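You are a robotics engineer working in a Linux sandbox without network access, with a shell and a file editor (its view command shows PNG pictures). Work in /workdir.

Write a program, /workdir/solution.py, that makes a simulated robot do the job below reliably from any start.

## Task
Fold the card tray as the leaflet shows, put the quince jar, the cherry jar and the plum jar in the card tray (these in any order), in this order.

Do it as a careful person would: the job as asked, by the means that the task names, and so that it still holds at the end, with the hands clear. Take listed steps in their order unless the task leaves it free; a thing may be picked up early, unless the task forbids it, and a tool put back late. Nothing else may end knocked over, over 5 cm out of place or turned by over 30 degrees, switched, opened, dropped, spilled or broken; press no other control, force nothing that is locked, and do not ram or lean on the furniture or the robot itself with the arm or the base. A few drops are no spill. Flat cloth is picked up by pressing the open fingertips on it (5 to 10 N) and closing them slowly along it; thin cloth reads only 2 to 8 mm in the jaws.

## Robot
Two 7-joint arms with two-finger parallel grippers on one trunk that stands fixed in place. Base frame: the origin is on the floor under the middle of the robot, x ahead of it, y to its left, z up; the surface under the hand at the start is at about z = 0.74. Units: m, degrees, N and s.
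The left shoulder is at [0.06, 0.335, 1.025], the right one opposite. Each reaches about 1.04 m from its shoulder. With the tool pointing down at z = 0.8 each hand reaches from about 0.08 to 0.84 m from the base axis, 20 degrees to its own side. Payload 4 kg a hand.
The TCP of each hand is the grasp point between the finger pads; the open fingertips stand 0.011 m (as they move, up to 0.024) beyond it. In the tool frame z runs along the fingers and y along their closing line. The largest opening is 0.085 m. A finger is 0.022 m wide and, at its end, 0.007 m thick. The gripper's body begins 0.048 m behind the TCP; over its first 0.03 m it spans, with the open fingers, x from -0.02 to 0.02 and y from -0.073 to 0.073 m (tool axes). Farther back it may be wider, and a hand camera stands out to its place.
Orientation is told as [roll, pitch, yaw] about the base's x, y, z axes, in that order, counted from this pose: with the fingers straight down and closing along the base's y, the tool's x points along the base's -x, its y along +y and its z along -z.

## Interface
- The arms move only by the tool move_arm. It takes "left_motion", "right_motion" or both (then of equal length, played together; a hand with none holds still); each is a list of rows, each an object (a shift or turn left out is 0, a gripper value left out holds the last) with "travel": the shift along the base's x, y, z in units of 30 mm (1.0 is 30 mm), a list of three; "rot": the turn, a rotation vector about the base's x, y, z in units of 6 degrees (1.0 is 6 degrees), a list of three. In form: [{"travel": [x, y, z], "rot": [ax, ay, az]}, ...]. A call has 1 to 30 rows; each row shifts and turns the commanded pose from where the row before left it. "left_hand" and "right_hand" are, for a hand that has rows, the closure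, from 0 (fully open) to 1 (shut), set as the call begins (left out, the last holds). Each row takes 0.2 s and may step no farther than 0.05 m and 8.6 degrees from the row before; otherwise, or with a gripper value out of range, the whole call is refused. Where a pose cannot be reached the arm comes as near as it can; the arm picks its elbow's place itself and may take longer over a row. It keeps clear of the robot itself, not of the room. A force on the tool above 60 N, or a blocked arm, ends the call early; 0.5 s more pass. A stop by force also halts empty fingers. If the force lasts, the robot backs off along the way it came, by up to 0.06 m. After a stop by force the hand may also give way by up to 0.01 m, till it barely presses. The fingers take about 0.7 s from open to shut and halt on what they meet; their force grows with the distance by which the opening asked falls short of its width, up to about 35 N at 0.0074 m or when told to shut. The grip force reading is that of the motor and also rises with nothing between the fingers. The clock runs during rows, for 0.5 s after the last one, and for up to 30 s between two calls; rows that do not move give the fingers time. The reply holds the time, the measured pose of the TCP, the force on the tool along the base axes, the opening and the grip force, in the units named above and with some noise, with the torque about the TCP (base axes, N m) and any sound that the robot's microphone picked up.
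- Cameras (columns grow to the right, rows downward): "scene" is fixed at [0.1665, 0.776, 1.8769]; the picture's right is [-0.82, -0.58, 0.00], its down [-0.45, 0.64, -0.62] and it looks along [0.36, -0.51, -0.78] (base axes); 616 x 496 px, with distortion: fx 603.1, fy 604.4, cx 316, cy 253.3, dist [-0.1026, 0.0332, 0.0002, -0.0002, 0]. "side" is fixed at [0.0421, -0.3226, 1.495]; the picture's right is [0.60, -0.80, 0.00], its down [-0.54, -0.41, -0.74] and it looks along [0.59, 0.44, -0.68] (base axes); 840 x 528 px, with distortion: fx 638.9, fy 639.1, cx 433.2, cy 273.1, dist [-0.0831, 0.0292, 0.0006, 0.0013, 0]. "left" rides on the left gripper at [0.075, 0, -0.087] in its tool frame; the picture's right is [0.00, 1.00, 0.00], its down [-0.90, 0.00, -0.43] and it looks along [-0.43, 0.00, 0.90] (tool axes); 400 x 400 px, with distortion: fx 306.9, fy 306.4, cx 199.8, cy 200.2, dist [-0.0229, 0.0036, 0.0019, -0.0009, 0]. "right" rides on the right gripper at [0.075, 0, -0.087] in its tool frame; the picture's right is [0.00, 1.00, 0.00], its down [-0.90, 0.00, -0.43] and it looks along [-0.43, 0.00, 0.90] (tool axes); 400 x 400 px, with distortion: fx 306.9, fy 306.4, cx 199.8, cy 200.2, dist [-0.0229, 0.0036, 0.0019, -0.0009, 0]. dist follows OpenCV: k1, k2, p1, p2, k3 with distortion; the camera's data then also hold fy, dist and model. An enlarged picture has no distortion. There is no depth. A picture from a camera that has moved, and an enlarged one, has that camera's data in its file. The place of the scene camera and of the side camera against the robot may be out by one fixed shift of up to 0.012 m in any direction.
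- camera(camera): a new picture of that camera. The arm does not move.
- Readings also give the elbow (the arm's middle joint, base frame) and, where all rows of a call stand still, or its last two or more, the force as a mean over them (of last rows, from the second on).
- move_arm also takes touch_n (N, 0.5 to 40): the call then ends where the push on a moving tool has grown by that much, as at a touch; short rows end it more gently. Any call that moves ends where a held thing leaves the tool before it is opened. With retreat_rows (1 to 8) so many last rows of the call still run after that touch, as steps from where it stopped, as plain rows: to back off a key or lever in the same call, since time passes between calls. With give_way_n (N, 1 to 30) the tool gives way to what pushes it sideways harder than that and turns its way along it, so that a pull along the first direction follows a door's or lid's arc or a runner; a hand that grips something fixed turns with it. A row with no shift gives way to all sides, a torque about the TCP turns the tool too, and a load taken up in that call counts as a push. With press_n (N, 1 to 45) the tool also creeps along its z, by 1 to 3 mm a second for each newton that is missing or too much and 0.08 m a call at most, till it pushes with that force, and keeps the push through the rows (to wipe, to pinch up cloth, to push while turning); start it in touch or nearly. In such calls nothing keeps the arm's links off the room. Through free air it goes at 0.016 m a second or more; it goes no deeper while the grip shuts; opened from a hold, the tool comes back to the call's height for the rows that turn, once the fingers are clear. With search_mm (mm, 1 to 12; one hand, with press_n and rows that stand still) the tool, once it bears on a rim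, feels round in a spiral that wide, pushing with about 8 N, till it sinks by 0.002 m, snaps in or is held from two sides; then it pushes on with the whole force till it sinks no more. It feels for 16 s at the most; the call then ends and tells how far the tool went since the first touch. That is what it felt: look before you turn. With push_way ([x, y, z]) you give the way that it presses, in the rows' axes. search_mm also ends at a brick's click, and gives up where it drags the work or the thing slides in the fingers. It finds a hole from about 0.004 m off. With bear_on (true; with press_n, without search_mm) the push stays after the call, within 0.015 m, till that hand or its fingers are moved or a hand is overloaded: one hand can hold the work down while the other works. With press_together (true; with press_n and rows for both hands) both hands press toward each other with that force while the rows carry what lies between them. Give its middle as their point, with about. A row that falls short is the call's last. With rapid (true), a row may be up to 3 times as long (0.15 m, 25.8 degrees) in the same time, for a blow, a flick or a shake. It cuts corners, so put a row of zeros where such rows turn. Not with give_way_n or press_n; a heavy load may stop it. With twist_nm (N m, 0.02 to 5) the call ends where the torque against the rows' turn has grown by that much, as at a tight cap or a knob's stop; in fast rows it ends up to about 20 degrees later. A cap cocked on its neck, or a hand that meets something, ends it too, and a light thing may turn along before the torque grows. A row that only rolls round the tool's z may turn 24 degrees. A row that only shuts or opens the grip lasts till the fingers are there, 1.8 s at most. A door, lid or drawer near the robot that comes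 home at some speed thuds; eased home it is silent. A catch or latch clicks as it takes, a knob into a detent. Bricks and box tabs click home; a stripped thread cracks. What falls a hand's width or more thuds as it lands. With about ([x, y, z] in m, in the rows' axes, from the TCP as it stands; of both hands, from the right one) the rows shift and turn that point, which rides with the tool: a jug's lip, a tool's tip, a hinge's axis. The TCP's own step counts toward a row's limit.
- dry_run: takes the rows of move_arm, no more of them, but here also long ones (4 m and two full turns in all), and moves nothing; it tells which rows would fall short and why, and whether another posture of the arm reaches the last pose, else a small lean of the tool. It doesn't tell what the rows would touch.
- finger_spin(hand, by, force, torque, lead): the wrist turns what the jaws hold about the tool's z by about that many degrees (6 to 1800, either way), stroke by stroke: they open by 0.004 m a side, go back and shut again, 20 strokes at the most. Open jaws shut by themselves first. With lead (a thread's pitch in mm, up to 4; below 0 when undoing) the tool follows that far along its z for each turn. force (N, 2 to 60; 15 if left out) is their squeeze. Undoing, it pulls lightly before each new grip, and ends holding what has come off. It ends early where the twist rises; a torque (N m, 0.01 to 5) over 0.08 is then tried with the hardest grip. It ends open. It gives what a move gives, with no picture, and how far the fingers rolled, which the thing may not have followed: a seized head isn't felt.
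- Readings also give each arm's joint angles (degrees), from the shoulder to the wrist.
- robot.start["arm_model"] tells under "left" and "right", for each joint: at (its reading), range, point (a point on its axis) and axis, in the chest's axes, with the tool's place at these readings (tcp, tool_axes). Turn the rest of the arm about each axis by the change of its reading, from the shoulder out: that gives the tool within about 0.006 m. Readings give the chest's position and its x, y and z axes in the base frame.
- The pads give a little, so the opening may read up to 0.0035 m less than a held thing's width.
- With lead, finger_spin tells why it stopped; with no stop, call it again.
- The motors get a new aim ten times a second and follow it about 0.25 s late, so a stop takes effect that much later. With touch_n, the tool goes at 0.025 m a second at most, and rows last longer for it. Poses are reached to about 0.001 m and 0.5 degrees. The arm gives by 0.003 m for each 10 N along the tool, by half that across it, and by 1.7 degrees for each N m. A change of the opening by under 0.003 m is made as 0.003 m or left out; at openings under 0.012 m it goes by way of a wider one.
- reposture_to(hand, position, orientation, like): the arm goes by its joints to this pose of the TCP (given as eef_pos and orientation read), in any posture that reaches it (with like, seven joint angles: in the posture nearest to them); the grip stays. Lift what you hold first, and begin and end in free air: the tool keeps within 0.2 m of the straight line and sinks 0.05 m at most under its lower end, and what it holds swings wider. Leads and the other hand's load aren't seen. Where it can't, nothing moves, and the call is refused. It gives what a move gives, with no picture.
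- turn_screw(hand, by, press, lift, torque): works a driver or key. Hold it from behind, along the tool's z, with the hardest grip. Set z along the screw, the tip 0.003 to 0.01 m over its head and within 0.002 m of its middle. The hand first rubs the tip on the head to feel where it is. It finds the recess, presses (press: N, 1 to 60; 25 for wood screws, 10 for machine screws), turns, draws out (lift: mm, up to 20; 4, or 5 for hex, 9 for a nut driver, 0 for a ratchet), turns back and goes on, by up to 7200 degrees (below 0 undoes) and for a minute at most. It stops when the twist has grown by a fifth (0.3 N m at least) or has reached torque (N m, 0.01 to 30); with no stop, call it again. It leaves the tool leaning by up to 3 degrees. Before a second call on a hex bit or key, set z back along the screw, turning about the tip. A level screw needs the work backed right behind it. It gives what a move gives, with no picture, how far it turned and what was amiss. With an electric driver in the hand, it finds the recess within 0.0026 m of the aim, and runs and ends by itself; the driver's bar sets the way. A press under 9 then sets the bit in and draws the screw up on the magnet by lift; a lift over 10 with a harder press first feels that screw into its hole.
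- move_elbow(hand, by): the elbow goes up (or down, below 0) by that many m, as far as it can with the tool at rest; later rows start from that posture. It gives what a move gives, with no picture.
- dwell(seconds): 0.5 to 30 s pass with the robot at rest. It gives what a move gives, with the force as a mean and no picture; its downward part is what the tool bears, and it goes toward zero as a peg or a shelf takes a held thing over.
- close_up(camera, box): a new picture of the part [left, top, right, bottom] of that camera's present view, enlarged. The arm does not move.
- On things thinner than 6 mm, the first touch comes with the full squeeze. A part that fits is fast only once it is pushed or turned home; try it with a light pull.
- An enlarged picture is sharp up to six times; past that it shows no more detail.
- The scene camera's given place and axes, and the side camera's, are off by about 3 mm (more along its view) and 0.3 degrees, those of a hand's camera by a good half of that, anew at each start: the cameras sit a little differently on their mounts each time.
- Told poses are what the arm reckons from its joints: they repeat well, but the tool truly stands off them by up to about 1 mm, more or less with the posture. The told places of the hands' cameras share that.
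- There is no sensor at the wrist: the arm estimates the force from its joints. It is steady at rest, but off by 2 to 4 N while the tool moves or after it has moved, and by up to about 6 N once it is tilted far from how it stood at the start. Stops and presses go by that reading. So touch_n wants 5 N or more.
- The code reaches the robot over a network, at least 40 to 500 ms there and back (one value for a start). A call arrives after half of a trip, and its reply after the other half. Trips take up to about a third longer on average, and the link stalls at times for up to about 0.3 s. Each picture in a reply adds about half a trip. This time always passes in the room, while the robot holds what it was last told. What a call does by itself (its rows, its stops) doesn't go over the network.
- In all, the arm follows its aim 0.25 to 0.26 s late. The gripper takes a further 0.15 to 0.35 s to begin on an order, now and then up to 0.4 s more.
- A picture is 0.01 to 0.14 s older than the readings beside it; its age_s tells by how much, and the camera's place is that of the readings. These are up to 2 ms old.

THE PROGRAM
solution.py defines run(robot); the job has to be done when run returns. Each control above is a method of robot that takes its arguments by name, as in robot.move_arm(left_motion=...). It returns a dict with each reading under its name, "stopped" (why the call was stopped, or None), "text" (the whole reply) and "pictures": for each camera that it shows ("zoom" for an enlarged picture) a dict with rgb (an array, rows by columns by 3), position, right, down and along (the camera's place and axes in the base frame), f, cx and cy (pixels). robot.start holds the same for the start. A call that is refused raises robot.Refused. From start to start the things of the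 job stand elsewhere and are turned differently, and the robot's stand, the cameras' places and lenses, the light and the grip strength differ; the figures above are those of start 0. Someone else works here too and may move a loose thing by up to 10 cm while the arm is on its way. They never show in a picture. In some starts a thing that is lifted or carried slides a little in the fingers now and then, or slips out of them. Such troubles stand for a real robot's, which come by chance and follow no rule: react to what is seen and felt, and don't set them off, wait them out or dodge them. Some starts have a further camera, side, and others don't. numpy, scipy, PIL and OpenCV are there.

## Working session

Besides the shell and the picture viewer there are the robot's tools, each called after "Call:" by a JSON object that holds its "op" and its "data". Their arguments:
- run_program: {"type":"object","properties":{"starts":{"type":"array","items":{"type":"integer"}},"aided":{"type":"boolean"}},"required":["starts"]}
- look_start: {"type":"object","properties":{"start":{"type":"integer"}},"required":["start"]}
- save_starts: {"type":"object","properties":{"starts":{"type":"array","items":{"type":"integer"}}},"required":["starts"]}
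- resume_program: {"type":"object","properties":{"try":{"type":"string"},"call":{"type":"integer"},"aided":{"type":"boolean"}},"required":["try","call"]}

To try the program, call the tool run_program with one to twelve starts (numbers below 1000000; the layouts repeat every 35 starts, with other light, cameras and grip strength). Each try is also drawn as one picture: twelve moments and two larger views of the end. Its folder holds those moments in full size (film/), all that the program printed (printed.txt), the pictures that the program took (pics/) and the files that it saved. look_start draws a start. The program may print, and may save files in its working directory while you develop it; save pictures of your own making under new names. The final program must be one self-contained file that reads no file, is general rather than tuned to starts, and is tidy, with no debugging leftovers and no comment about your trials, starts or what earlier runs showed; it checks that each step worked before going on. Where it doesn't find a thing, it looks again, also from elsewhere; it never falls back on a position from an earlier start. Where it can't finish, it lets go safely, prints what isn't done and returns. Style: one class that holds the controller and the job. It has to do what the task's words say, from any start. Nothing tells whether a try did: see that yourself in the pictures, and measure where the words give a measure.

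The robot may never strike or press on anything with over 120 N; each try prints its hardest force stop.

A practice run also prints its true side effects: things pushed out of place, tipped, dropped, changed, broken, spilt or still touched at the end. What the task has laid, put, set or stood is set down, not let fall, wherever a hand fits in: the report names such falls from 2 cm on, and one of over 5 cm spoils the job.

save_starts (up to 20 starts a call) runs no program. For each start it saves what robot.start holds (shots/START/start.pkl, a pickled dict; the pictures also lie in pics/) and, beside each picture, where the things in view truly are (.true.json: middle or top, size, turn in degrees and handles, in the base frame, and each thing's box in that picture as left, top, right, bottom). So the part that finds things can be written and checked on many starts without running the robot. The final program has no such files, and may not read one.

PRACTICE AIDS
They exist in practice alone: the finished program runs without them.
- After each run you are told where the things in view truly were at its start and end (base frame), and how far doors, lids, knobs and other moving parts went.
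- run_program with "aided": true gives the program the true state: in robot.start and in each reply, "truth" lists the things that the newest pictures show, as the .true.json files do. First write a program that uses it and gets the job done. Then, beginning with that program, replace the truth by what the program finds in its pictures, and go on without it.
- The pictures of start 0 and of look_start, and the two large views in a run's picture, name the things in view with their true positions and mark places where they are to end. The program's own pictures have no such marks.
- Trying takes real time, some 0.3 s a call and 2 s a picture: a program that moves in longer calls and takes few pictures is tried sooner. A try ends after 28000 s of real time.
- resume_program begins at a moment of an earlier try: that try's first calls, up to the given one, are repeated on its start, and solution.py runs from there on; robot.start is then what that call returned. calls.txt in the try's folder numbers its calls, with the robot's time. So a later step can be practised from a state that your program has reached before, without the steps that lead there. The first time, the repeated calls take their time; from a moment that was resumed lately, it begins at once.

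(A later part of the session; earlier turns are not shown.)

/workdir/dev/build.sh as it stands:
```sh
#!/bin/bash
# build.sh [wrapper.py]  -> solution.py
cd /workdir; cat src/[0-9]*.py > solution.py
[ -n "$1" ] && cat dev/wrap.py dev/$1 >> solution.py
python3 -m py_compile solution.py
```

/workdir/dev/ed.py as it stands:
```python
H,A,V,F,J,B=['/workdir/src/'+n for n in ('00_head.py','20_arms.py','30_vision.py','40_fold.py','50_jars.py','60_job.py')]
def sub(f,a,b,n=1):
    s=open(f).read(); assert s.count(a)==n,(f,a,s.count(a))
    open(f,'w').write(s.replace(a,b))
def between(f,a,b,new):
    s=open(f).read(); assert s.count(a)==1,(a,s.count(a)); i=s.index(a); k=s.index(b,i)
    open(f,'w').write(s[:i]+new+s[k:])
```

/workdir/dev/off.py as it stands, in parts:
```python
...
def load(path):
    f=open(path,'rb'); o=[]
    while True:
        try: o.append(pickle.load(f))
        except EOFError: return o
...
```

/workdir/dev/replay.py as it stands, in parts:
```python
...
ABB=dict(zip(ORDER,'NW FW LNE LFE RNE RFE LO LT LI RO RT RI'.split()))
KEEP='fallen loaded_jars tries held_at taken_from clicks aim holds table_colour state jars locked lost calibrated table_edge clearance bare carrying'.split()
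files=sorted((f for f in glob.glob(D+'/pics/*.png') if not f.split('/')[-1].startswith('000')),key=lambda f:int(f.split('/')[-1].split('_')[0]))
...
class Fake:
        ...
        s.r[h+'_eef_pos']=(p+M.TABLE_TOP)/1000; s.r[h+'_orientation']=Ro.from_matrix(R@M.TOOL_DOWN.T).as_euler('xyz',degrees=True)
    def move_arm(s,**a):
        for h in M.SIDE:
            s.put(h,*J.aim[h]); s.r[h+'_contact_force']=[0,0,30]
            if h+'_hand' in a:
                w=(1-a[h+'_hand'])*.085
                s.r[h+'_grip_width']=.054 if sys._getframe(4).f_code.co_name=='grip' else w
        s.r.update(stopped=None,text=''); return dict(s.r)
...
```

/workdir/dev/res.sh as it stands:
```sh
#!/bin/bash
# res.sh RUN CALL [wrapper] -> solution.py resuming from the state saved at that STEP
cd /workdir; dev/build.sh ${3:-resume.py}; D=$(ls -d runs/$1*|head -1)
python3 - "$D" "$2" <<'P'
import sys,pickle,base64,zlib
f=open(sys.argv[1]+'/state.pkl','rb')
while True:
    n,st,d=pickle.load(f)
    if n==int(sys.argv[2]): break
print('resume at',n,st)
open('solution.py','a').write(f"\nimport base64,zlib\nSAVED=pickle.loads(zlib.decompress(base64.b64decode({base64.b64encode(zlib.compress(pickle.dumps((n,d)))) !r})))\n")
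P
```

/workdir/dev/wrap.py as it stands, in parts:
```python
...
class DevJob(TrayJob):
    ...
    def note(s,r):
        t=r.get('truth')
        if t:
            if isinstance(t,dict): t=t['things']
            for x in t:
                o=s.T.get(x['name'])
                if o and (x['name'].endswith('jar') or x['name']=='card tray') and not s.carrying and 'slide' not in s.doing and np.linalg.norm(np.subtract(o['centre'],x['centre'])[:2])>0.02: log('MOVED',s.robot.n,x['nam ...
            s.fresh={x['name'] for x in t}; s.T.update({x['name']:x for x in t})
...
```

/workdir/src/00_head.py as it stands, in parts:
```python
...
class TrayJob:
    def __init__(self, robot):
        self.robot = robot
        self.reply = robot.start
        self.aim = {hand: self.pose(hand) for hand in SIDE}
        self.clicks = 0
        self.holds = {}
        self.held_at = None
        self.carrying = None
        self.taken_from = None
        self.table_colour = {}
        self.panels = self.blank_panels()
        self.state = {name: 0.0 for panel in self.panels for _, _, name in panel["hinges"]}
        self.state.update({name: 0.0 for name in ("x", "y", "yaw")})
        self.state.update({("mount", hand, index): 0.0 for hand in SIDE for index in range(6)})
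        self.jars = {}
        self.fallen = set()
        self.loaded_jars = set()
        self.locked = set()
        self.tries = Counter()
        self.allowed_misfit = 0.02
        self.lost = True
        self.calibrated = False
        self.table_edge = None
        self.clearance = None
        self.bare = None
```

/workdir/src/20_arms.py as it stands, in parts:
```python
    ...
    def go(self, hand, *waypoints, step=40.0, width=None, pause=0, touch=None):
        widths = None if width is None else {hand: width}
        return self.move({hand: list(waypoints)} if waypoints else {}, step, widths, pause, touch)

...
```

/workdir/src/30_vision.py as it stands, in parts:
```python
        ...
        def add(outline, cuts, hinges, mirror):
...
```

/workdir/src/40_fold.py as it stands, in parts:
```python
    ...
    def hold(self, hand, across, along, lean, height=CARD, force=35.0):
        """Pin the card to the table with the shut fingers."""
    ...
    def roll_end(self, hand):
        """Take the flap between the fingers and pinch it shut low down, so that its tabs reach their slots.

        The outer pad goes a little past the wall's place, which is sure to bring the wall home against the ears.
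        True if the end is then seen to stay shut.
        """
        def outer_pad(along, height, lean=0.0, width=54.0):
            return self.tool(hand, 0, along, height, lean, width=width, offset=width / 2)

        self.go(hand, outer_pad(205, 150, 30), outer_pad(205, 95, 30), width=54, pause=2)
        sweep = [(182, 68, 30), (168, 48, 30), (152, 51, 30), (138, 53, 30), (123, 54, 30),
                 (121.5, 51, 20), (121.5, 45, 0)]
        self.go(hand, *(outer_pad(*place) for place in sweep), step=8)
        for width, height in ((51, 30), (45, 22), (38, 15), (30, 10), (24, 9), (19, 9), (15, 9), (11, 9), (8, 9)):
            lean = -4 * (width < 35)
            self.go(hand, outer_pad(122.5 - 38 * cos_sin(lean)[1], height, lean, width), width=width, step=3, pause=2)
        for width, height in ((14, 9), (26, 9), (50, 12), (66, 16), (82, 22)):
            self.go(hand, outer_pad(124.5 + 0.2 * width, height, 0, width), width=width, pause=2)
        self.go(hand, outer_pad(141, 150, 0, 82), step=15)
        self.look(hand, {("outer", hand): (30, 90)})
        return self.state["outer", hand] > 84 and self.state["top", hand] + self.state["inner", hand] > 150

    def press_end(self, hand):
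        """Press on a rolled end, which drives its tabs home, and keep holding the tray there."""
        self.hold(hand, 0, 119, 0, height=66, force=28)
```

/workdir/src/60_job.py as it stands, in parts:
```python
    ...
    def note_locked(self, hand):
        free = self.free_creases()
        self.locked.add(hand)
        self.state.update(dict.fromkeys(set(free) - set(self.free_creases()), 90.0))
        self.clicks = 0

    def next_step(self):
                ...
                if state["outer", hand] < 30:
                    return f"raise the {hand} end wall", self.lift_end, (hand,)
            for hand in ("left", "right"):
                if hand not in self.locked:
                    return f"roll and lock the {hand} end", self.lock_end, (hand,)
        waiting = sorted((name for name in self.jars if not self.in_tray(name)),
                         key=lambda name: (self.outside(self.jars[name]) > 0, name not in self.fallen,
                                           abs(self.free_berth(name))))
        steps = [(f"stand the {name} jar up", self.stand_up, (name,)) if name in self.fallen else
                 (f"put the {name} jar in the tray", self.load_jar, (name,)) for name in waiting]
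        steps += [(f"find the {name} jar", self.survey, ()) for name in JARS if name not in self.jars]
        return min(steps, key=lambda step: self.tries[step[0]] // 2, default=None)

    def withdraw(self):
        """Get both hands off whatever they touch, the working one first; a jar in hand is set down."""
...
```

```bash
cd /workdir && timeout 550 python3 dev/replay.py runs/095_start124 2>&1 | cut -c1-150 | tail -28; sed -n '318,372p' runs/095_start124/calls.txt | tr '\n' ';' | sed 's/move_arm/m/g;s/camera/C/g'
```

```text
129 FIT True mis0.0039 [520.1  69.1  -0.9] NW=74 FW=74 LNE=76 LFE=76
146 FIT True mis0.0033 [520.2  69.7  -1. ] NW=75 FW=74 LNE=76 LFE=76 RNE=75 RFE=75
STEP 146 raise the right end wall
156 FIT True mis0.0040 [520.2  69.8  -0.9] NW=75 FW=74 LNE=76 LFE=76 RNE=75 RFE=76 RI=26
167 FIT True mis0.0044 [520.5  70.1  -0.8] NW=72 FW=72 LNE=76 LFE=76 RNE=74 RFE=75 RO=50 RI=26
STEP 167 raise the left end wall
177 FIT True mis0.0030 [520.9  69.9  -0.9] NW=72 FW=73 LNE=76 LFE=76 RNE=74 RFE=75 RO=50 RI=26
187 FIT True mis0.0023 [520.8  70.1  -0.8] NW=71 FW=73 LNE=76 LFE=77 RNE=74 RFE=75 LI=26 RO=50 RI=26
198 FIT True mis0.0028 [521.   70.2  -0.7] NW=71 FW=73 LNE=75 LFE=76 RNE=74 RFE=75 LO=49 LI=27 RO=50 RI=26
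STEP 198 roll and lock the left end
205 FIT True mis0.0039 [521.4  70.   -1. ] NW=71 FW=72 LNE=75 LFE=76 RNE=74 RFE=75 LO=49 LI=27 RO=50 RI=27
214 FIT True mis0.0030 [521.5  70.1  -0.7] NW=87 FW=88 LNE=85 LFE=85 RNE=87 RFE=87 LO=40 LI=26 RO=50 RI=27
234 FIT True mis0.0051 [521.   69.9  -0.7] NW=88 FW=89 LNE=88 LFE=87 RNE=87 RFE=87 LO=52 LT=53 LI=19 RO=50 RI=27
257 FIT True mis0.0000 [520.3  66.   -0.9] NW=89 FW=90 LNE=89 LFE=88 RNE=87 RFE=87 LO=88 LT=91 LI=90 RO=50 RI=27
STEP 257 roll and lock the right end
266 FIT True mis0.0036 [520.9  68.   -0.8] NW=89 FW=90 LNE=90 LFE=90 RNE=87 RFE=86 LO=90 LT=90 LI=90 RO=44 RI=25
286 FIT True mis0.0041 [520.9  68.5  -0.8] NW=89 FW=89 LNE=90 LFE=90 RNE=87 RFE=86 LO=90 LT=90 LI=90 RO=52 RT=51 RI=26
311 FIT True mis0.0002 [524.1  79.7  -0.6] NW=88 FW=89 LNE=90 LFE=90 RNE=85 RFE=87 LO=90 LT=90 LI=90 RO=87 RT=90 RI=90
Could not roll and lock the right end: the tray has moved from under the hand that holds it
STEP 311 look the table over
328 FIT True mis0.0000 [522.9  78.3  -0.5] NW=89 FW=90 LNE=90 LFE=90 RNE=86 RFE=86 LO=90 LT=90 LI=90 RO=88 RT=83 RI=84
STEP 328 roll and lock the right end
333 FIT False mis1.0000 [522.9  78.3  -0.5] NW=89 FW=90 LNE=90 LFE=90 RNE=86 RFE=86 LO=90 LT=90 LI=90 RO=88 RT=83 RI=84
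342 FIT True mis0.0058 [523.3  78.2  -0.5] NW=89 FW=90 LNE=90 LFE=90 RNE=86 RFE=86 LO=90 LT=90 LI=90 RO=88 RT=58 RI=85
STEP 342 put the plum jar in the tray
Could not put the plum jar in the tray: the plum jar is not where it was
STEP 344 look the table over
stop at 346 runs/095_start124/pics/393_right.png left
318 687.5 s m;319 690.2 s reposture_to;320 692.1 s m;321 692.2 s C;322 692.3 s C;323 695.7 s m;324 695.8 s C;325 696.0 s C;326 698.6 s m;327 698.7 s C;328 698.9 s C;329 703.7 s m;330 706.9 s m;331 707.0 s C;332 708.2 s m;333 708.3 s C;334 711.0 s m;335 711.1 s C;336 713.6 s m;337 719.4 s m;338 725.2 s m;339 727.2 s m;340 729.8 s m;341 731.0 s m;342 731.1 s C;343 732.6 s m;344 732.8 s C;345 735.8 s m;346 735.9 s C;347 737.5 s m;348 740.1 s m;349 740.2 s C;350 741.3 s m;351 741.5 s C;352 744.1 s m;353 744.3 s C;354 746.9 s m;355 751.1 s m;356 756.8 s m;357 758.9 s m;358 760.5 s m;359 761.7 s m;360 761.8 s C;361 763.7 s m;362 763.8 s C;363 766.9 s m;364 767.0 s C;365 768.5 s m;366 771.4 s m;367 771.5 s C;368 772.6 s m;369 772.8 s C;370 775.5 s m;371 775.6 s C;372 778.2 s m;
```

View /workdir/runs/095_start124/film.png

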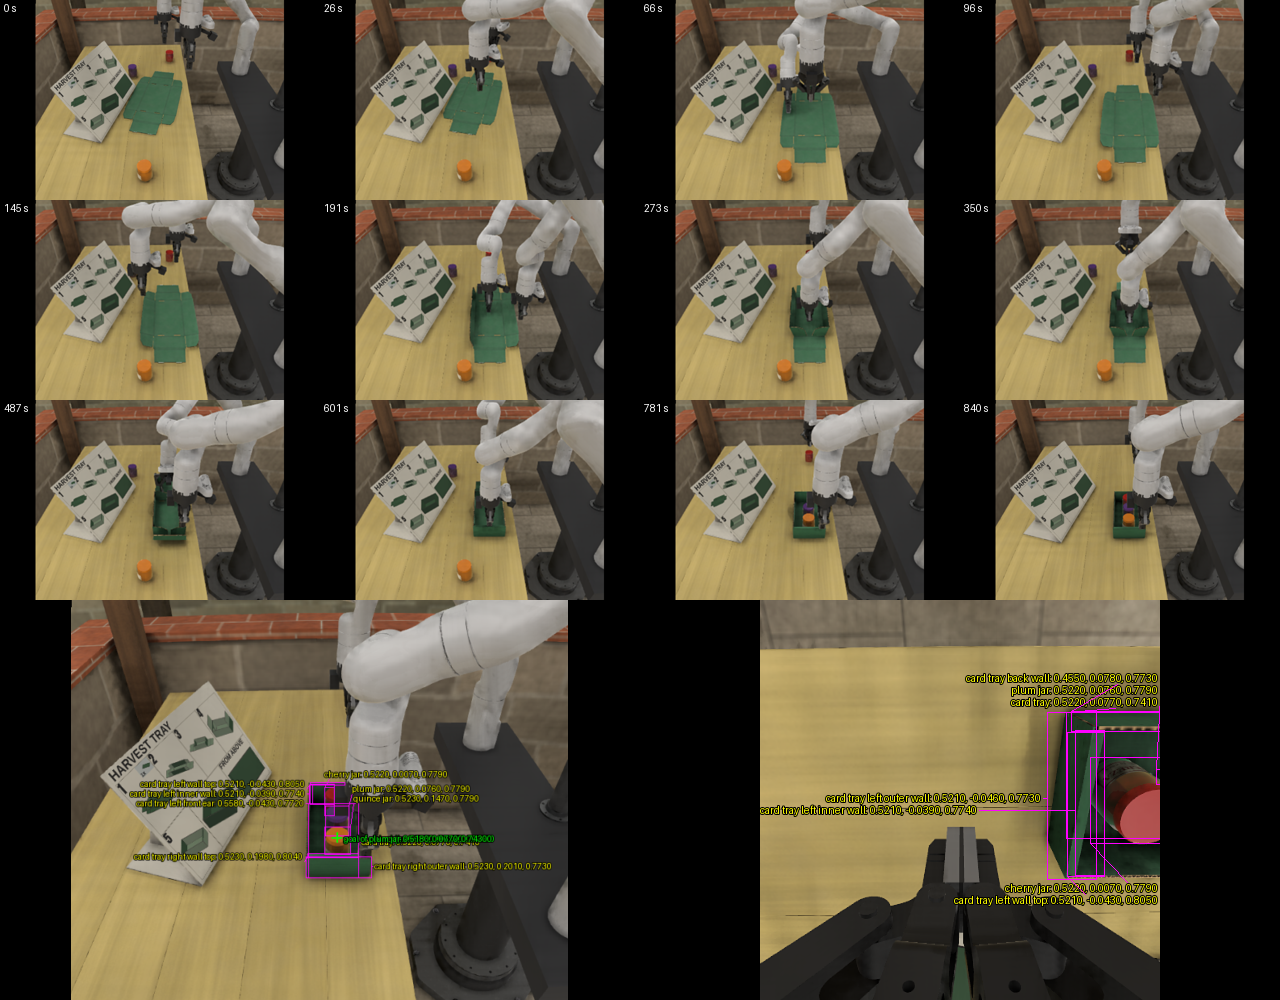

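```bash
cd /workdir && python3 - <<'P'
import sys; sys.path.insert(0,'dev')
from ed import *
sub(H,"        self.locked = set()\n","        self.locked = set()\n        self.pressed = set()\n")
sub(F,"""        self.go(hand, outer_pad(205, 150, 30), outer_pad(205, 95, 30), width=54, pause=2)
""","""        self.pressed.discard(hand)
        self.go(hand, outer_pad(205, 150, 30), outer_pad(205, 95, 30), width=54, pause=2)
""")
sub(F,"""        self.hold(hand, 0, 119, 0, height=66, force=28)
""","""        self.hold(hand, 0, 119, 0, height=66, force=28)
        self.pressed.add(hand)
""")
sub(B,"""        steps = [(f"stand the {name} jar up", self.stand_up, (name,)) if name in self.fallen else
                 (f"put the {name} jar in the tray", self.load_jar, (name,)) for name in waiting]
""","""        steps = [(f"press the {hand} end home", self.press_end, (hand,)) for hand in self.locked - self.pressed]
        steps += [(f"stand the {name} jar up", self.stand_up, (name,)) if name in self.fallen else
                  (f"put the {name} jar in the tray", self.load_jar, (name,)) for name in waiting]
""")
P
cat dev/resume.py; grep -n "KEEP\|def note\|def next_step" -A3 dev/wrap.py | head -50
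python3 - <<'P'
import pickle
f=open('/workdir/runs/095_start124/state.pkl','rb')
try:
    while True:
        n,st,d=pickle.load(f)
        if n>280: print(n,st,d['locked'],d['clicks'],list(d['holds']),d['lost'])
except EOFError: pass
P
sed -n '300,318p' runs/095_start124/calls.txt | tr '\n' ';'
```

```text
def run(robot):
    resumed(robot).run()
23:    def note(s,r):
24-        t=r.get('truth')
25-        if t:
26-            if isinstance(t,dict): t=t['things']
--
70:    def next_step(s):
71-        st=TrayJob.next_step(s); T=s.truth()
72:        with open('state.pkl','ab') as f: pickle.dump((s.robot.n,st and st[0],{k:v for k,v in s.__dict__.items() if k in KEEP}),f)
73-        log('STEP',s.robot.n,f"t={s.reply['time_s']:.0f}/{time.time()-s.t0:.0f}",st and st[0],'edge',s.table_edge,' '.join(f"{j[0]}{p}".replace('. ',' ') for j,p in s.jars.items()),*[f'{j} TILT {T["tilt",j]}' for j in JARS if T.get(('tilt',j))])
74-        return st
75-    def attempt(s,words,method,*a,**k):
--
83:KEEP='allowed_misfit fallen loaded_jars tries held_at taken_from clicks aim holds table_colour state jars locked lost calibrated table_edge clearance bare carrying T'.split()
84-def resumed(robot):
85-    j=DevJob(robot); n,d=SAVED
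86-    j.__dict__.update(d); j.note(robot.start); j.robot.n=n
286 fit {'left'} 0 ['left'] False
311 fit {'left'} 0 ['left'] False
328 fit {'left'} 0 [] True
333 fit {'left'} 2 ['left'] False
342 fit {'left'} 2 ['left'] False
300 658.0 s move_arm;301 659.7 s move_arm;302 660.9 s move_arm;303 662.1 s move_arm;304 663.3 s move_arm;305 664.5 s move_arm;306 667.0 s move_arm;307 667.8 s move_arm;308 670.8 s move_arm;309 670.9 s camera;310 674.0 s move_arm;311 674.1 s camera;312 678.0 s move_arm;313 680.2 s move_arm;314 681.4 s move_arm;315 682.8 s move_arm;316 684.0 s move_arm;317 686.3 s reposture_to;318 687.5 s move_arm;
```

```bash
cd /workdir && sed -i "s/^KEEP='allowed_misfit/KEEP='pressed allowed_misfit/" dev/wrap.py && sed -i "s/^KEEP='fallen/KEEP='pressed fallen/" dev/replay.py && sed -n 83,95p dev/wrap.py && cat > dev/press1.py <<'P'
def run(robot):
    j=DevJob(robot); n,d=SAVED; j.__dict__.update(d); j.note(robot.start); j.robot.n=n
    j.pressed={'left'}
    j.withdraw(); j.lost=True; j.note_locked('right'); j.run()
P
dev/res.sh 095_start124 311 press1.py
```

```text
KEEP='pressed allowed_misfit fallen loaded_jars tries held_at taken_from clicks aim holds table_colour state jars locked lost calibrated table_edge clearance bare carrying T'.split()
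def resumed(robot):
    j=DevJob(robot); n,d=SAVED
    j.__dict__.update(d); j.note(robot.start); j.robot.n=n
    return j

def _ft(self, hand):
    position, rotation = self.pose(hand)
    return position + rotation[:, 2] * self.finger_length(self.opening(hand))
DevJob.fingertip=_ft
resume at 311 fit
```

Call:
{"op": "resume_program", "data": {"try": "095_start124", "call": 311, "aided": true}}

```text
start 124: the program ran to its end; ended at 870 s after 117 calls; force stops 0; side effects: none; picture: runs/096_start124/film.png
truly, at the start (base frame, m): card tray middle [0.586, -0.079, 0.741], turned 78.0 degrees; quince jar middle [0.616, 0.379, 0.776], turned 98.0 degrees; card tray inside top [0.582, -0.078, 0.743], turned 78.0 degrees; cherry jar middle [0.496, -0.47, 0.776], turned -44.0 degrees; plum jar middle [0.723, -0.288, 0.776], turned 10.0 degrees; card tray left inner wall middle [0.538, -0.298, 0.741], turned to 0.0 degrees (shut 90.0, open 0.0); card tray left wall top middle [0.546, -0.265, 0.741], turned to 0.0 degrees (shut 90.0, open 0.0); card tray left outer wall middle [0.553, -0.231, 0.741], turned to 0.0 degrees (shut 90.0, open 0.0); card tray left back ear middle [0.46, -0.205, 0.741], turned to 0.0 degrees (shut 90.0, open 0.0); card tray left front ear middle [0.649, -0.246, 0.741], turned to 0.0 degrees (shut 90.0, open 0.0); card tray right back ear middle [0.523, 0.088, 0.741], turned to 0.0 degrees (shut 90.0, open 0.0); card tray back wall middle [0.49, -0.058, 0.741], turned to 0.0 degrees (shut 90.0, open 0.0); card tray front wall middle [0.682, -0.1, 0.741], turned to 0.0 degrees (shut 90.0, open 0.0); card tray right outer wall middle [0.619, 0.072, 0.741], turned to 0.0 degrees (shut 90.0, open 0.0); card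 tray right wall top middle [0.626, 0.107, 0.741], turned to 0.0 degrees (shut 90.0, open 0.0); card tray right inner wall middle [0.633, 0.14, 0.741], turned to 0.0 degrees (shut 90.0, open 0.0)
truly, at the end (base frame, m): card tray middle [0.521, 0.078, 0.741], turned 90.0 degrees; quince jar middle [0.523, 0.148, 0.779], turned 131.0 degrees; card tray inside top [0.517, 0.078, 0.743], turned 90.0 degrees; cherry jar middle [0.52, 0.008, 0.779], turned -75.0 degrees; plum jar middle [0.52, 0.077, 0.779], turned -20.0 degrees; card tray left wall top middle [0.52, -0.042, 0.804], turned to 93.7 degrees (shut 90.0, open 0.0); card tray right wall top middle [0.522, 0.198, 0.804], turned to 94.8 degrees (shut 90.0, open 0.0); card tray left back ear middle [0.483, -0.042, 0.772], turned to 89.6 degrees (shut 90.0, open 0.0); card tray right back ear middle [0.485, 0.199, 0.772], turned to 89.6 degrees (shut 90.0, open 0.0); card tray left outer wall middle [0.52, -0.045, 0.773], turned to 89.6 degrees (shut 90.0, open 0.0); card tray right outer wall middle [0.522, 0.202, 0.773], turned to 89.6 degrees (shut 90.0, open 0.0); card tray left inner wall middle [0.52, -0.038, 0.773], turned to 85.7 degrees (shut 90.0, open 0.0); card tray right inner wall middle [0.522, 0.195, 0.773], turned to 84.5 degrees (shut 90.0, open 0.0); card tray left front ear middle [0.557, -0.042, 0.772], turned to 89.6 degrees (shut 90.0, open 0.0); card tray right front ear middle [0.558, 0.198, 0.772], turned to 89.6 degrees (shut 90.0, open 0.0); card tray back wall middle [0.454, 0.079, 0.773], turned to 89.7 degrees (shut 90.0, open 0.0)
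truly, parts that move: card tray left inner wall turns from 90 (shut) to 0 (open) degrees: 0 at the start, 0 to 99.3 on the way, 85.7 at the end; card tray left wall top turns from 90 (shut) to 0 (open) degrees: 0 at the start, 0 to 99.2 on the way, 93.7 at the end; card tray left outer wall turns from 90 (shut) to 0 (open) degrees: 0 at the start, 0 to 91 on the way, 89.6 at the end; card tray left back ear turns from 90 (shut) to 0 (open) degrees: 0 at the start, -0.2 to 130.3 on the way, 89.6 at the end; card tray left front ear turns from 90 (shut) to 0 (open) degrees: 0 at the start, -0.1 to 130.8 on the way, 89.6 at the end; card tray right back ear turns from 90 (shut) to 0 (open) degrees: 0 at the start, -0.2 to 129.2 on the way, 89.6 at the end; card tray back wall turns from 90 (shut) to 0 (open) degrees: 0 at the start, 0 to 134.2 on the way, 89.7 at the end; card tray front wall turns from 90 (shut) to 0 (open) degrees: 0 at the start, 0 to 133.6 on the way, 89.4 at the end
Could not put the plum jar in the tray a move was stopped: stopped in row 5 (right hand): the held thing left the tool; the commanded pose is now the measured one
```

```bash
cd /workdir && grep -v "^ " runs/096_start124/log.txt | sed -E 's/ +NW=.*\|/ |/' | cut -c1-150 | grep -n -E "STEP|FAIL|load_jar|grip|hold|attempt|set_down" | head -40; for s in 132 133 134; do echo "== $s"; python3 - $s <<'P'
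import sys
L=[l.split() for l in open(f'/workdir/runs/095_start{sys.argv[1]}/calls.txt')]
print([ (l[0],l[1]) for l in L if l[-1]=='reposture_to'], L[-1][:2])
P
done; ls runs/095_start133/film runs/095_start134/film | tr '\n' ' '
```

```text
5:STEP 315 t=680/12 look the table over edge 398.0 q[617.3 378.1] c[ 496.1 -467.4] p[ 724.1 -287.3]
12:STEP 328 t=696/38 press the right end home edge 398.0 q[617.8 379.2] c[ 495.4 -469.1] p[ 723.4 -287.6]
13:[329] hold R(1,-119.3,89.4) F(-0,-0,2) |-0,-1,2 a1 
15:[331] hold R(-0,-118.9,64.1) F(-1,1,23) |-0,-1,2 a1 
16:STEP 331 t=705/53 put the plum jar in the tray edge 398.0 q[617.8 379.2] c[ 495.4 -469.1] p[ 723.4 -287.6]
23:[341] grip R(206,-362.5,28.4) F(0,1,1) w54 |-0,-1,2 a1 
24:[342] load_jar R(206,-363.1,109.4) F(-1,0,0) |-0,-1,2 a1 row 5 (right hand): LEFT
25:FAIL 342 put the plum jar in the tray a move was stopped: stopped in row 5 (right hand): the held thing left the tool; the commanded pose is now the m
29:STEP 345 t=728/94 look the table over edge 398.0 q[617.8 379.2] c[ 495.4 -469.1] p[ 723.5 -286.3]
36:STEP 358 t=743/122 put the plum jar in the tray edge 398.0 q[617.6 379.7] c[ 495.6 -468.9] p[ 726.4 -286 ]
41:[366] grip R(212,-361.7,28.2) F(-1,1,1) w54 |-1,-1,2 a1 
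43:[368] set_down R(192,-397.3,28.1) F(-1,2,0) w54 |-1,-1,2 a1 row 8 (right hand): touch
47:STEP 372 t=767/156 put the quince jar in the tray edge 398.0 q[617.6 379.7] c[ 495.6 -468.9] p[ 704.8 -317.4]
52:[380] grip L(91,302.2,28.4) F(1,0,-0) w54 |-1,-1,2 a1 
53:[381] load_jar L(0,69.9,121.6) F(2,0,-4) w54 |-1,-1,2 a1 qz93t0 
54:[382] set_down L(0,70.5,32.2) F(3,2,-1) w54 |-1,-1,2 a1 row 25 (left hand): touch
61:STEP 390 t=799/211 put the cherry jar in the tray edge 398.0 q[522.9 148.3] c[ 495.6 -468.9] p[ 704.8 -317.4]
66:[398] grip R(-21,-546.7,27.7) F(1,0,1) w54 |-0,0,2 a1 
67:[399] load_jar R(-1,-69.0,121.7) F(0,-1,-2) w54 |-0,0,2 a1 cz94t0 
68:[400] set_down R(-1,-68.5,31.0) F(-1,1,-2) w54 |-0,0,2 a1 row 25 (right hand): touch
75:STEP 408 t=834/275 put the plum jar in the tray edge 398.0 q[522.9 148.3] c[520.1   8.5] p[ 703.3 -319.7]
80:[416] grip R(186,-395.0,28.4) F(-0,1,0) w54 |-1,-1,2 a0 
81:[417] load_jar R(-2,-0.4,121.4) F(-1,0,-2) w54 |-1,-1,2 a0 pz93t0 
82:[418] set_down R(-1,-0.6,31.6) F(-1,-1,-2) w54 |-1,-1,2 a0 row 25 (right hand): touch
89:STEP 426 t=867/330 None edge 398.0 q[523.9 148.5] c[520.2   8.3] p[521.5  80.6]
== 132
[('2', '3.6'), ('3', '6.8'), ('381', '841.4'), ('383', '846.3')] ['412', '895.5']
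== 133
[('2', '3.5'), ('4', '7.2'), ('397', '963.2'), ('399', '968.4')] ['478', '1119.7']
== 134
[('1', '2.4'), ('2', '16.4'), ('361', '744.3'), ('363', '748.4')] ['456', '892.0']
runs/095_start133/film: 00_0s.png 01_43s.png 02_87s.png 03_133s.png 04_191s.png 05_271s.png 06_340s.png 07_481s.png 08_675s.png 09_836s.png 10_980s.png 11_1120s.png  runs/095_start134/film: 00_0s.png 01_46s.png 02_71s.png 03_110s.png 04_158s.png 05_225s.png 06_284s.png 07_396s.png 08_552s.png 09_719s.png 10_800s.png 11_892s.png 
```

```bash
cd /workdir && python3 - <<'P'
from PIL import Image, ImageDraw
fs=['runs/095_start133/film/10_980s.png','runs/095_start133/film/11_1120s.png','runs/095_start134/film/10_800s.png','runs/095_start134/film/11_892s.png']
W=Image.new('RGB',(1280,800))
for i,f in enumerate(fs):
    im=Image.open(f).convert('RGB').resize((640,400)); ImageDraw.Draw(im).text((4,4),f[9:],fill='yellow'); W.paste(im,(640*(i%2),400*(i//2)))
W.save('view/slips_095.png')
P
dev/build.sh && cp solution.py dev/clean_v4.py && diff dev/clean_v3.py solution.py; grep -c -i -E "truth|DevJob|pickle|SAVED" solution.py; awk 'length>120' solution.py | wc -l
```

```text
80a81
>         self.pressed = set()
947a949
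>         self.pressed.discard(hand)
963a966
>         self.pressed.add(hand)
1353,1354c1356,1358
<         steps = [(f"stand the {name} jar up", self.stand_up, (name,)) if name in self.fallen else
<                  (f"put the {name} jar in the tray", self.load_jar, (name,)) for name in waiting]
---
>         steps = [(f"press the {hand} end home", self.press_end, (hand,)) for hand in self.locked - self.pressed]
>         steps += [(f"stand the {name} jar up", self.stand_up, (name,)) if name in self.fallen else
>                   (f"put the {name} jar in the tray", self.load_jar, (name,)) for name in waiting]
0
0
```

View /workdir/view/slips_095.png

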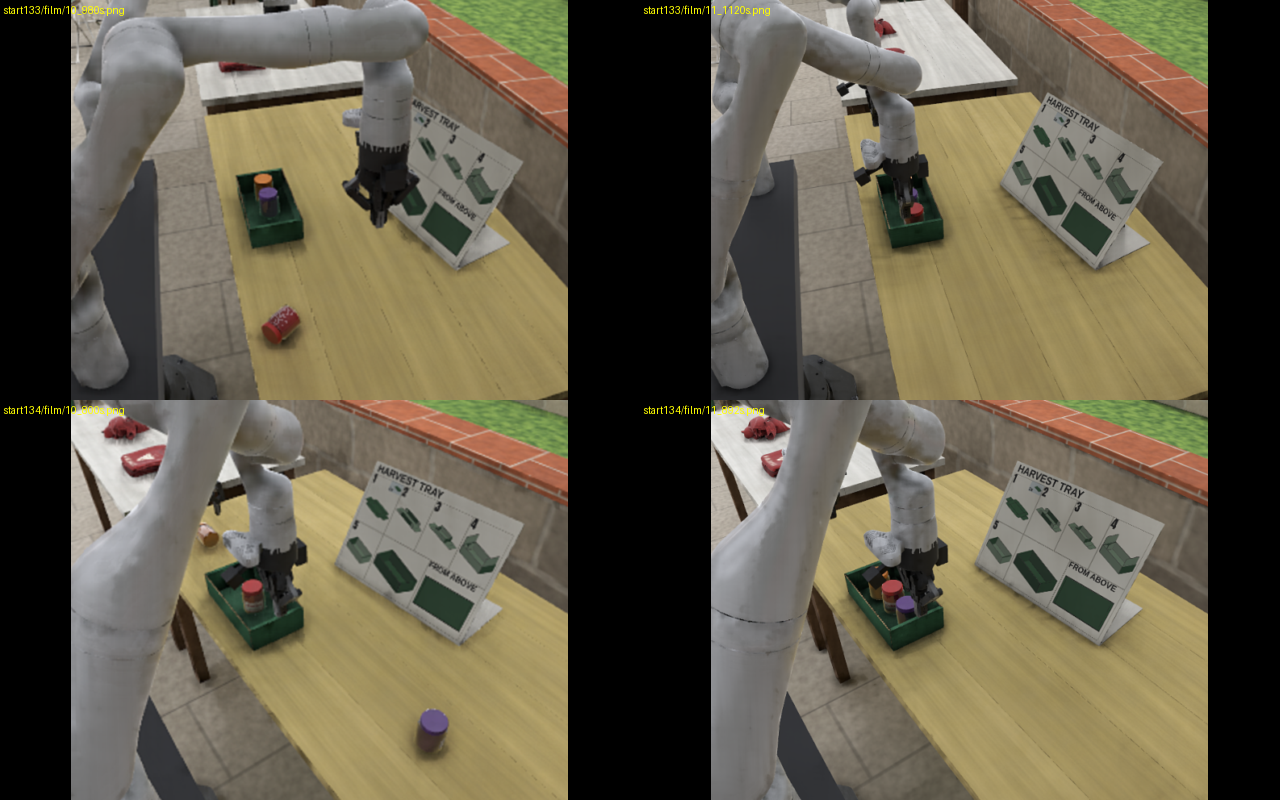

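Call:
{"op": "run_program", "data": {"starts": [136,137,138,139,140,141,142,143,144,145,146,147]}}

```text
start 136: the program ran to its end; ended at 924 s after 400 calls; force stops 0; side effects: none; picture: runs/097_start136/film.png
truly, at the start (base frame, m): card tray middle [0.604, 0.078, 0.741], turned -104.0 degrees; quince jar middle [0.441, 0.361, 0.776], turned 149.0 degrees; card tray inside top [0.608, 0.077, 0.743], turned -104.0 degrees; cherry jar middle [0.473, -0.253, 0.776], turned -178.0 degrees; plum jar middle [0.562, -0.347, 0.776], turned 177.0 degrees; card tray front wall middle [0.509, 0.102, 0.741], turned to 0.0 degrees (shut 90.0, open 0.0); card tray left front ear middle [0.547, 0.247, 0.741], turned to 0.0 degrees (shut 90.0, open 0.0); card tray left outer wall middle [0.642, 0.228, 0.741], turned to 0.0 degrees (shut 90.0, open 0.0); card tray left wall top middle [0.65, 0.262, 0.741], turned to 0.0 degrees (shut 90.0, open 0.0); card tray left inner wall middle [0.659, 0.295, 0.741], turned to 0.0 degrees (shut 90.0, open 0.0); card tray back wall middle [0.699, 0.054, 0.741], turned to 0.0 degrees (shut 90.0, open 0.0); card tray right front ear middle [0.474, -0.044, 0.741], turned to 0.0 degrees (shut 90.0, open 0.0); card tray left back ear middle [0.734, 0.2, 0.741], turned to 0.0 degrees (shut 90.0, open 0.0); card tray right inner wall middle [0.55, -0.14, 0.741], turned to 0.0 degrees (shut 90.0, open 0.0); card tray right wall top middle [0.558, -0.106, 0.741], turned to 0.0 degrees (shut 90.0, open 0.0); card tray right outer wall middle [0.566, -0.073, 0.741], turned to 0.0 degrees (shut 90.0, open 0.0)
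truly, at the end (base frame, m): card tray middle [0.424, 0.068, 0.741], turned -92.0 degrees; quince jar middle [0.426, 0.139, 0.779], turned 175.0 degrees; card tray inside top [0.428, 0.068, 0.743], turned -92.0 degrees; cherry jar middle [0.423, 0.069, 0.779], turned 150.0 degrees; plum jar middle [0.421, -0.005, 0.779], turned 144.0 degrees; card tray right wall top middle [0.419, -0.052, 0.804], turned to 94.3 degrees (shut 90.0, open 0.0); card tray left wall top middle [0.428, 0.189, 0.804], turned to 94.3 degrees (shut 90.0, open 0.0); card tray right front ear middle [0.383, -0.05, 0.771], turned to 89.6 degrees (shut 90.0, open 0.0); card tray left front ear middle [0.392, 0.19, 0.771], turned to 89.6 degrees (shut 90.0, open 0.0); card tray right outer wall middle [0.419, -0.055, 0.773], turned to 89.6 degrees (shut 90.0, open 0.0); card tray left outer wall middle [0.428, 0.192, 0.773], turned to 89.6 degrees (shut 90.0, open 0.0); card tray right inner wall middle [0.419, -0.048, 0.773], turned to 85.1 degrees (shut 90.0, open 0.0); card tray left inner wall middle [0.428, 0.185, 0.773], turned to 85.0 degrees (shut 90.0, open 0.0); card tray right back ear middle [0.456, -0.053, 0.772], turned to 89.6 degrees (shut 90.0, open 0.0); card tray left back ear middle [0.465, 0.187, 0.772], turned to 89.6 degrees (shut 90.0, open 0.0); card tray front wall middle [0.357, 0.071, 0.773], turned to 90.5 degrees (shut 90.0, open 0.0)
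truly, parts that move: card tray front wall turns from 90 (shut) to 0 (open) degrees: 0 at the start, 0 to 134.4 on the way, 90.5 at the end; card tray left front ear turns from 90 (shut) to 0 (open) degrees: 0 at the start, -0.6 to 130.2 on the way, 89.6 at the end; card tray left outer wall turns from 90 (shut) to 0 (open) degrees: 0 at the start, 0 to 91.9 on the way, 89.6 at the end; card tray left wall top turns from 90 (shut) to 0 (open) degrees: 0 at the start, 0 to 98.5 on the way, 94.3 at the end; card tray left inner wall turns from 90 (shut) to 0 (open) degrees: 0 at the start, 0 to 110.1 on the way, 85 at the end; card tray back wall turns from 90 (shut) to 0 (open) degrees: 0 at the start, 0 to 135 on the way, 89.4 at the end; card tray right front ear turns from 90 (shut) to 0 (open) degrees: 0 at the start, -0.6 to 129.8 on the way, 89.6 at the end; card tray left back ear turns from 90 (shut) to 0 (open) degrees: 0 at the start, -1.4 to 130.3 on the way, 89.6 at the end

start 137: the program ran to its end; ended at 815 s after 373 calls; force stops 0; side effects: none; picture: runs/097_start137/film.png
truly, at the start (base frame, m): card tray middle [0.598, -0.018, 0.741], turned -80.0 degrees; quince jar middle [0.536, 0.407, 0.776], turned -72.0 degrees; card tray inside top [0.602, -0.018, 0.743], turned -80.0 degrees; cherry jar middle [0.55, -0.39, 0.776], turned -69.0 degrees; plum jar middle [0.447, -0.496, 0.776], turned 161.0 degrees; card tray left front ear middle [0.476, 0.112, 0.741], turned to 0.0 degrees (shut 90.0, open 0.0); card tray front wall middle [0.502, -0.036, 0.741], turned to 0.0 degrees (shut 90.0, open 0.0); card tray left outer wall middle [0.57, 0.134, 0.741], turned to 0.0 degrees (shut 90.0, open 0.0); card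 tray left wall top middle [0.564, 0.168, 0.741], turned to 0.0 degrees (shut 90.0, open 0.0); card tray right front ear middle [0.53, -0.183, 0.741], turned to 0.0 degrees (shut 90.0, open 0.0); card tray left inner wall middle [0.558, 0.202, 0.741], turned to 0.0 degrees (shut 90.0, open 0.0); card tray right inner wall middle [0.638, -0.239, 0.741], turned to 0.0 degrees (shut 90.0, open 0.0); card tray right wall top middle [0.632, -0.205, 0.741], turned to 0.0 degrees (shut 90.0, open 0.0); card tray right outer wall middle [0.626, -0.171, 0.741], turned to 0.0 degrees (shut 90.0, open 0.0); card tray left back ear middle [0.667, 0.146, 0.741], turned to 0.0 degrees (shut 90.0, open 0.0); card tray back wall middle [0.695, -0.001, 0.741], turned to 0.0 degrees (shut 90.0, open 0.0)
truly, at the end (base frame, m): card tray middle [0.472, 0.071, 0.741], turned -88.0 degrees; quince jar middle [0.473, 0.14, 0.779], turned -39.0 degrees; card tray inside top [0.476, 0.071, 0.743], turned -88.0 degrees; cherry jar middle [0.475, 0.072, 0.779], turned -97.0 degrees; plum jar middle [0.476, -0.001, 0.779], turned 134.0 degrees; card tray left wall top middle [0.468, 0.191, 0.804], turned to 94.0 degrees (shut 90.0, open 0.0); card tray right wall top middle [0.477, -0.05, 0.804], turned to 92.3 degrees (shut 90.0, open 0.0); card tray left front ear middle [0.431, 0.189, 0.772], turned to 89.6 degrees (shut 90.0, open 0.0); card tray right front ear middle [0.44, -0.051, 0.772], turned to 89.6 degrees (shut 90.0, open 0.0); card tray left outer wall middle [0.468, 0.194, 0.773], turned to 89.6 degrees (shut 90.0, open 0.0); card tray right outer wall middle [0.477, -0.053, 0.773], turned to 89.6 degrees (shut 90.0, open 0.0); card tray left inner wall middle [0.468, 0.187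, 0.773], turned to 85.3 degrees (shut 90.0, open 0.0); card tray right inner wall middle [0.477, -0.046, 0.773], turned to 87.1 degrees (shut 90.0, open 0.0); card tray left back ear middle [0.504, 0.192, 0.772], turned to 89.6 degrees (shut 90.0, open 0.0); card tray right back ear middle [0.513, -0.048, 0.772], turned to 89.6 degrees (shut 90.0, open 0.0); card tray front wall middle [0.406, 0.068, 0.773], turned to 89.8 degrees (shut 90.0, open 0.0)
truly, parts that move: card tray left front ear turns from 90 (shut) to 0 (open) degrees: 0 at the start, -0.6 to 128.4 on the way, 89.6 at the end; card tray front wall turns from 90 (shut) to 0 (open) degrees: 0 at the start, 0 to 134.4 on the way, 89.8 at the end; card tray left outer wall turns from 90 (shut) to 0 (open) degrees: 0 at the start, 0 to 91.2 on the way, 89.6 at the end; card tray left wall top turns from 90 (shut) to 0 (open) degrees: 0 at the start, -0.2 to 98.4 on the way, 94 at the end; card tray right front ear turns from 90 (shut) to 0 (open) degrees: 0 at the start, -0.6 to 128.3 on the way, 89.6 at the end; card tray left inner wall turns from 90 (shut) to 0 (open) degrees: 0 at the start, 0 to 109.9 on the way, 85.3 at the end; card tray right inner wall turns from 90 (shut) to 0 (open) degrees: 0 at the start, 0 to 109.4 on the way, 87.1 at the end; card tray right wall top turns from 90 (shut) to 0 (open) degrees: 0 at the start, 0 to 99 on the way, 92.3 at the end

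start 138: the program ran to its end; ended at 786 s after 386 calls; force stops 0; side effects: none; picture: runs/097_start138/film.png
truly, at the start (base frame, m): card tray middle [0.496, -0.053, 0.741], turned 76.0 degrees; quince jar middle [0.463, 0.364, 0.776], turned 145.0 degrees; card tray inside top [0.492, -0.052, 0.743], turned 76.0 degrees; cherry jar middle [0.573, -0.446, 0.776], turned -119.0 degrees; plum jar middle [0.594, -0.331, 0.776], turned -144.0 degrees; card tray left inner wall middle [0.441, -0.271, 0.741], turned to 0.0 degrees (shut 90.0, open 0.0); card tray left wall top middle [0.45, -0.237, 0.741], turned to 0.0 degrees (shut 90.0, open 0.0); card tray left front ear middle [0.553, -0.222, 0.741], turned to 0.0 degrees (shut 90.0, open 0.0); card tray left outer wall middle [0.458, -0.204, 0.741], turned to 0.0 degrees (shut 90.0, open 0.0); card tray right back ear middle [0.438, 0.116, 0.741], turned to 0.0 degrees (shut 90.0, open 0.0); card tray right outer wall middle [0.533, 0.097, 0.741], turned to 0.0 degrees (shut 90.0, open 0.0); card tray right wall top middle [0.542, 0.131, 0.741], turned to 0.0 degrees (shut 90.0, open 0.0); card tray back wall middle [0.4, -0.029, 0.741], turned to 0.0 degrees (shut 90.0, open 0.0); card tray right inner wall middle [0.55, 0.164, 0.741], turned to 0.0 degrees (shut 90.0, open 0.0); card tray left back ear middle [0.365, -0.175, 0.741], turned to 0.0 degrees (shut 90.0, open 0.0); card tray right front ear middle [0.626, 0.069, 0.741], turned to 0.0 degrees (shut 90.0, open 0.0)
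truly, at the end (base frame, m): card tray middle [0.472, 0.07, 0.741], turned 88.0 degrees; quince jar middle [0.475, 0.137, 0.779], turned 173.0 degrees; card tray inside top [0.468, 0.07, 0.743], turned 88.0 degrees; cherry jar middle [0.472, -0.002, 0.779], turned -150.0 degrees; plum jar middle [0.472, 0.068, 0.779], turned -175.0 degrees; card tray right wall top middle [0.475, 0.19, 0.804], turned to 94.8 degrees (shut 90.0, open 0.0); card tray left wall top middle [0.469, -0.051, 0.804], turned to 93.2 degrees (shut 90.0, open 0.0); card tray right back ear middle [0.438, 0.191, 0.772], turned to 89.6 degrees (shut 90.0, open 0.0); card tray left back ear middle [0.432, -0.049, 0.772], turned to 89.6 degrees (shut 90.0, open 0.0); card tray right outer wall middle [0.475, 0.193, 0.773], turned to 89.6 degrees (shut 90.0, open 0.0); card tray left outer wall middle [0.469, -0.054, 0.773], turned to 89.6 degrees (shut 90.0, open 0.0); card tray right inner wall middle [0.475, 0.186, 0.773], turned to 84.6 degrees (shut 90.0, open 0.0); card tray left inner wall middle [0.469, -0.047, 0.773], turned to 86.1 degrees (shut 90.0, open 0.0); card tray left front ear middle [0.506, -0.051, 0.772], turned to 89.6 degrees (shut 90.0, open 0.0); card tray right front ear middle [0.512, 0.189, 0.772], turned to 89.6 degrees (shut 90.0, open 0.0); card tray back wall middle [0.405, 0.071, 0.773], turned to 89.4 degrees (shut 90.0, open 0.0)
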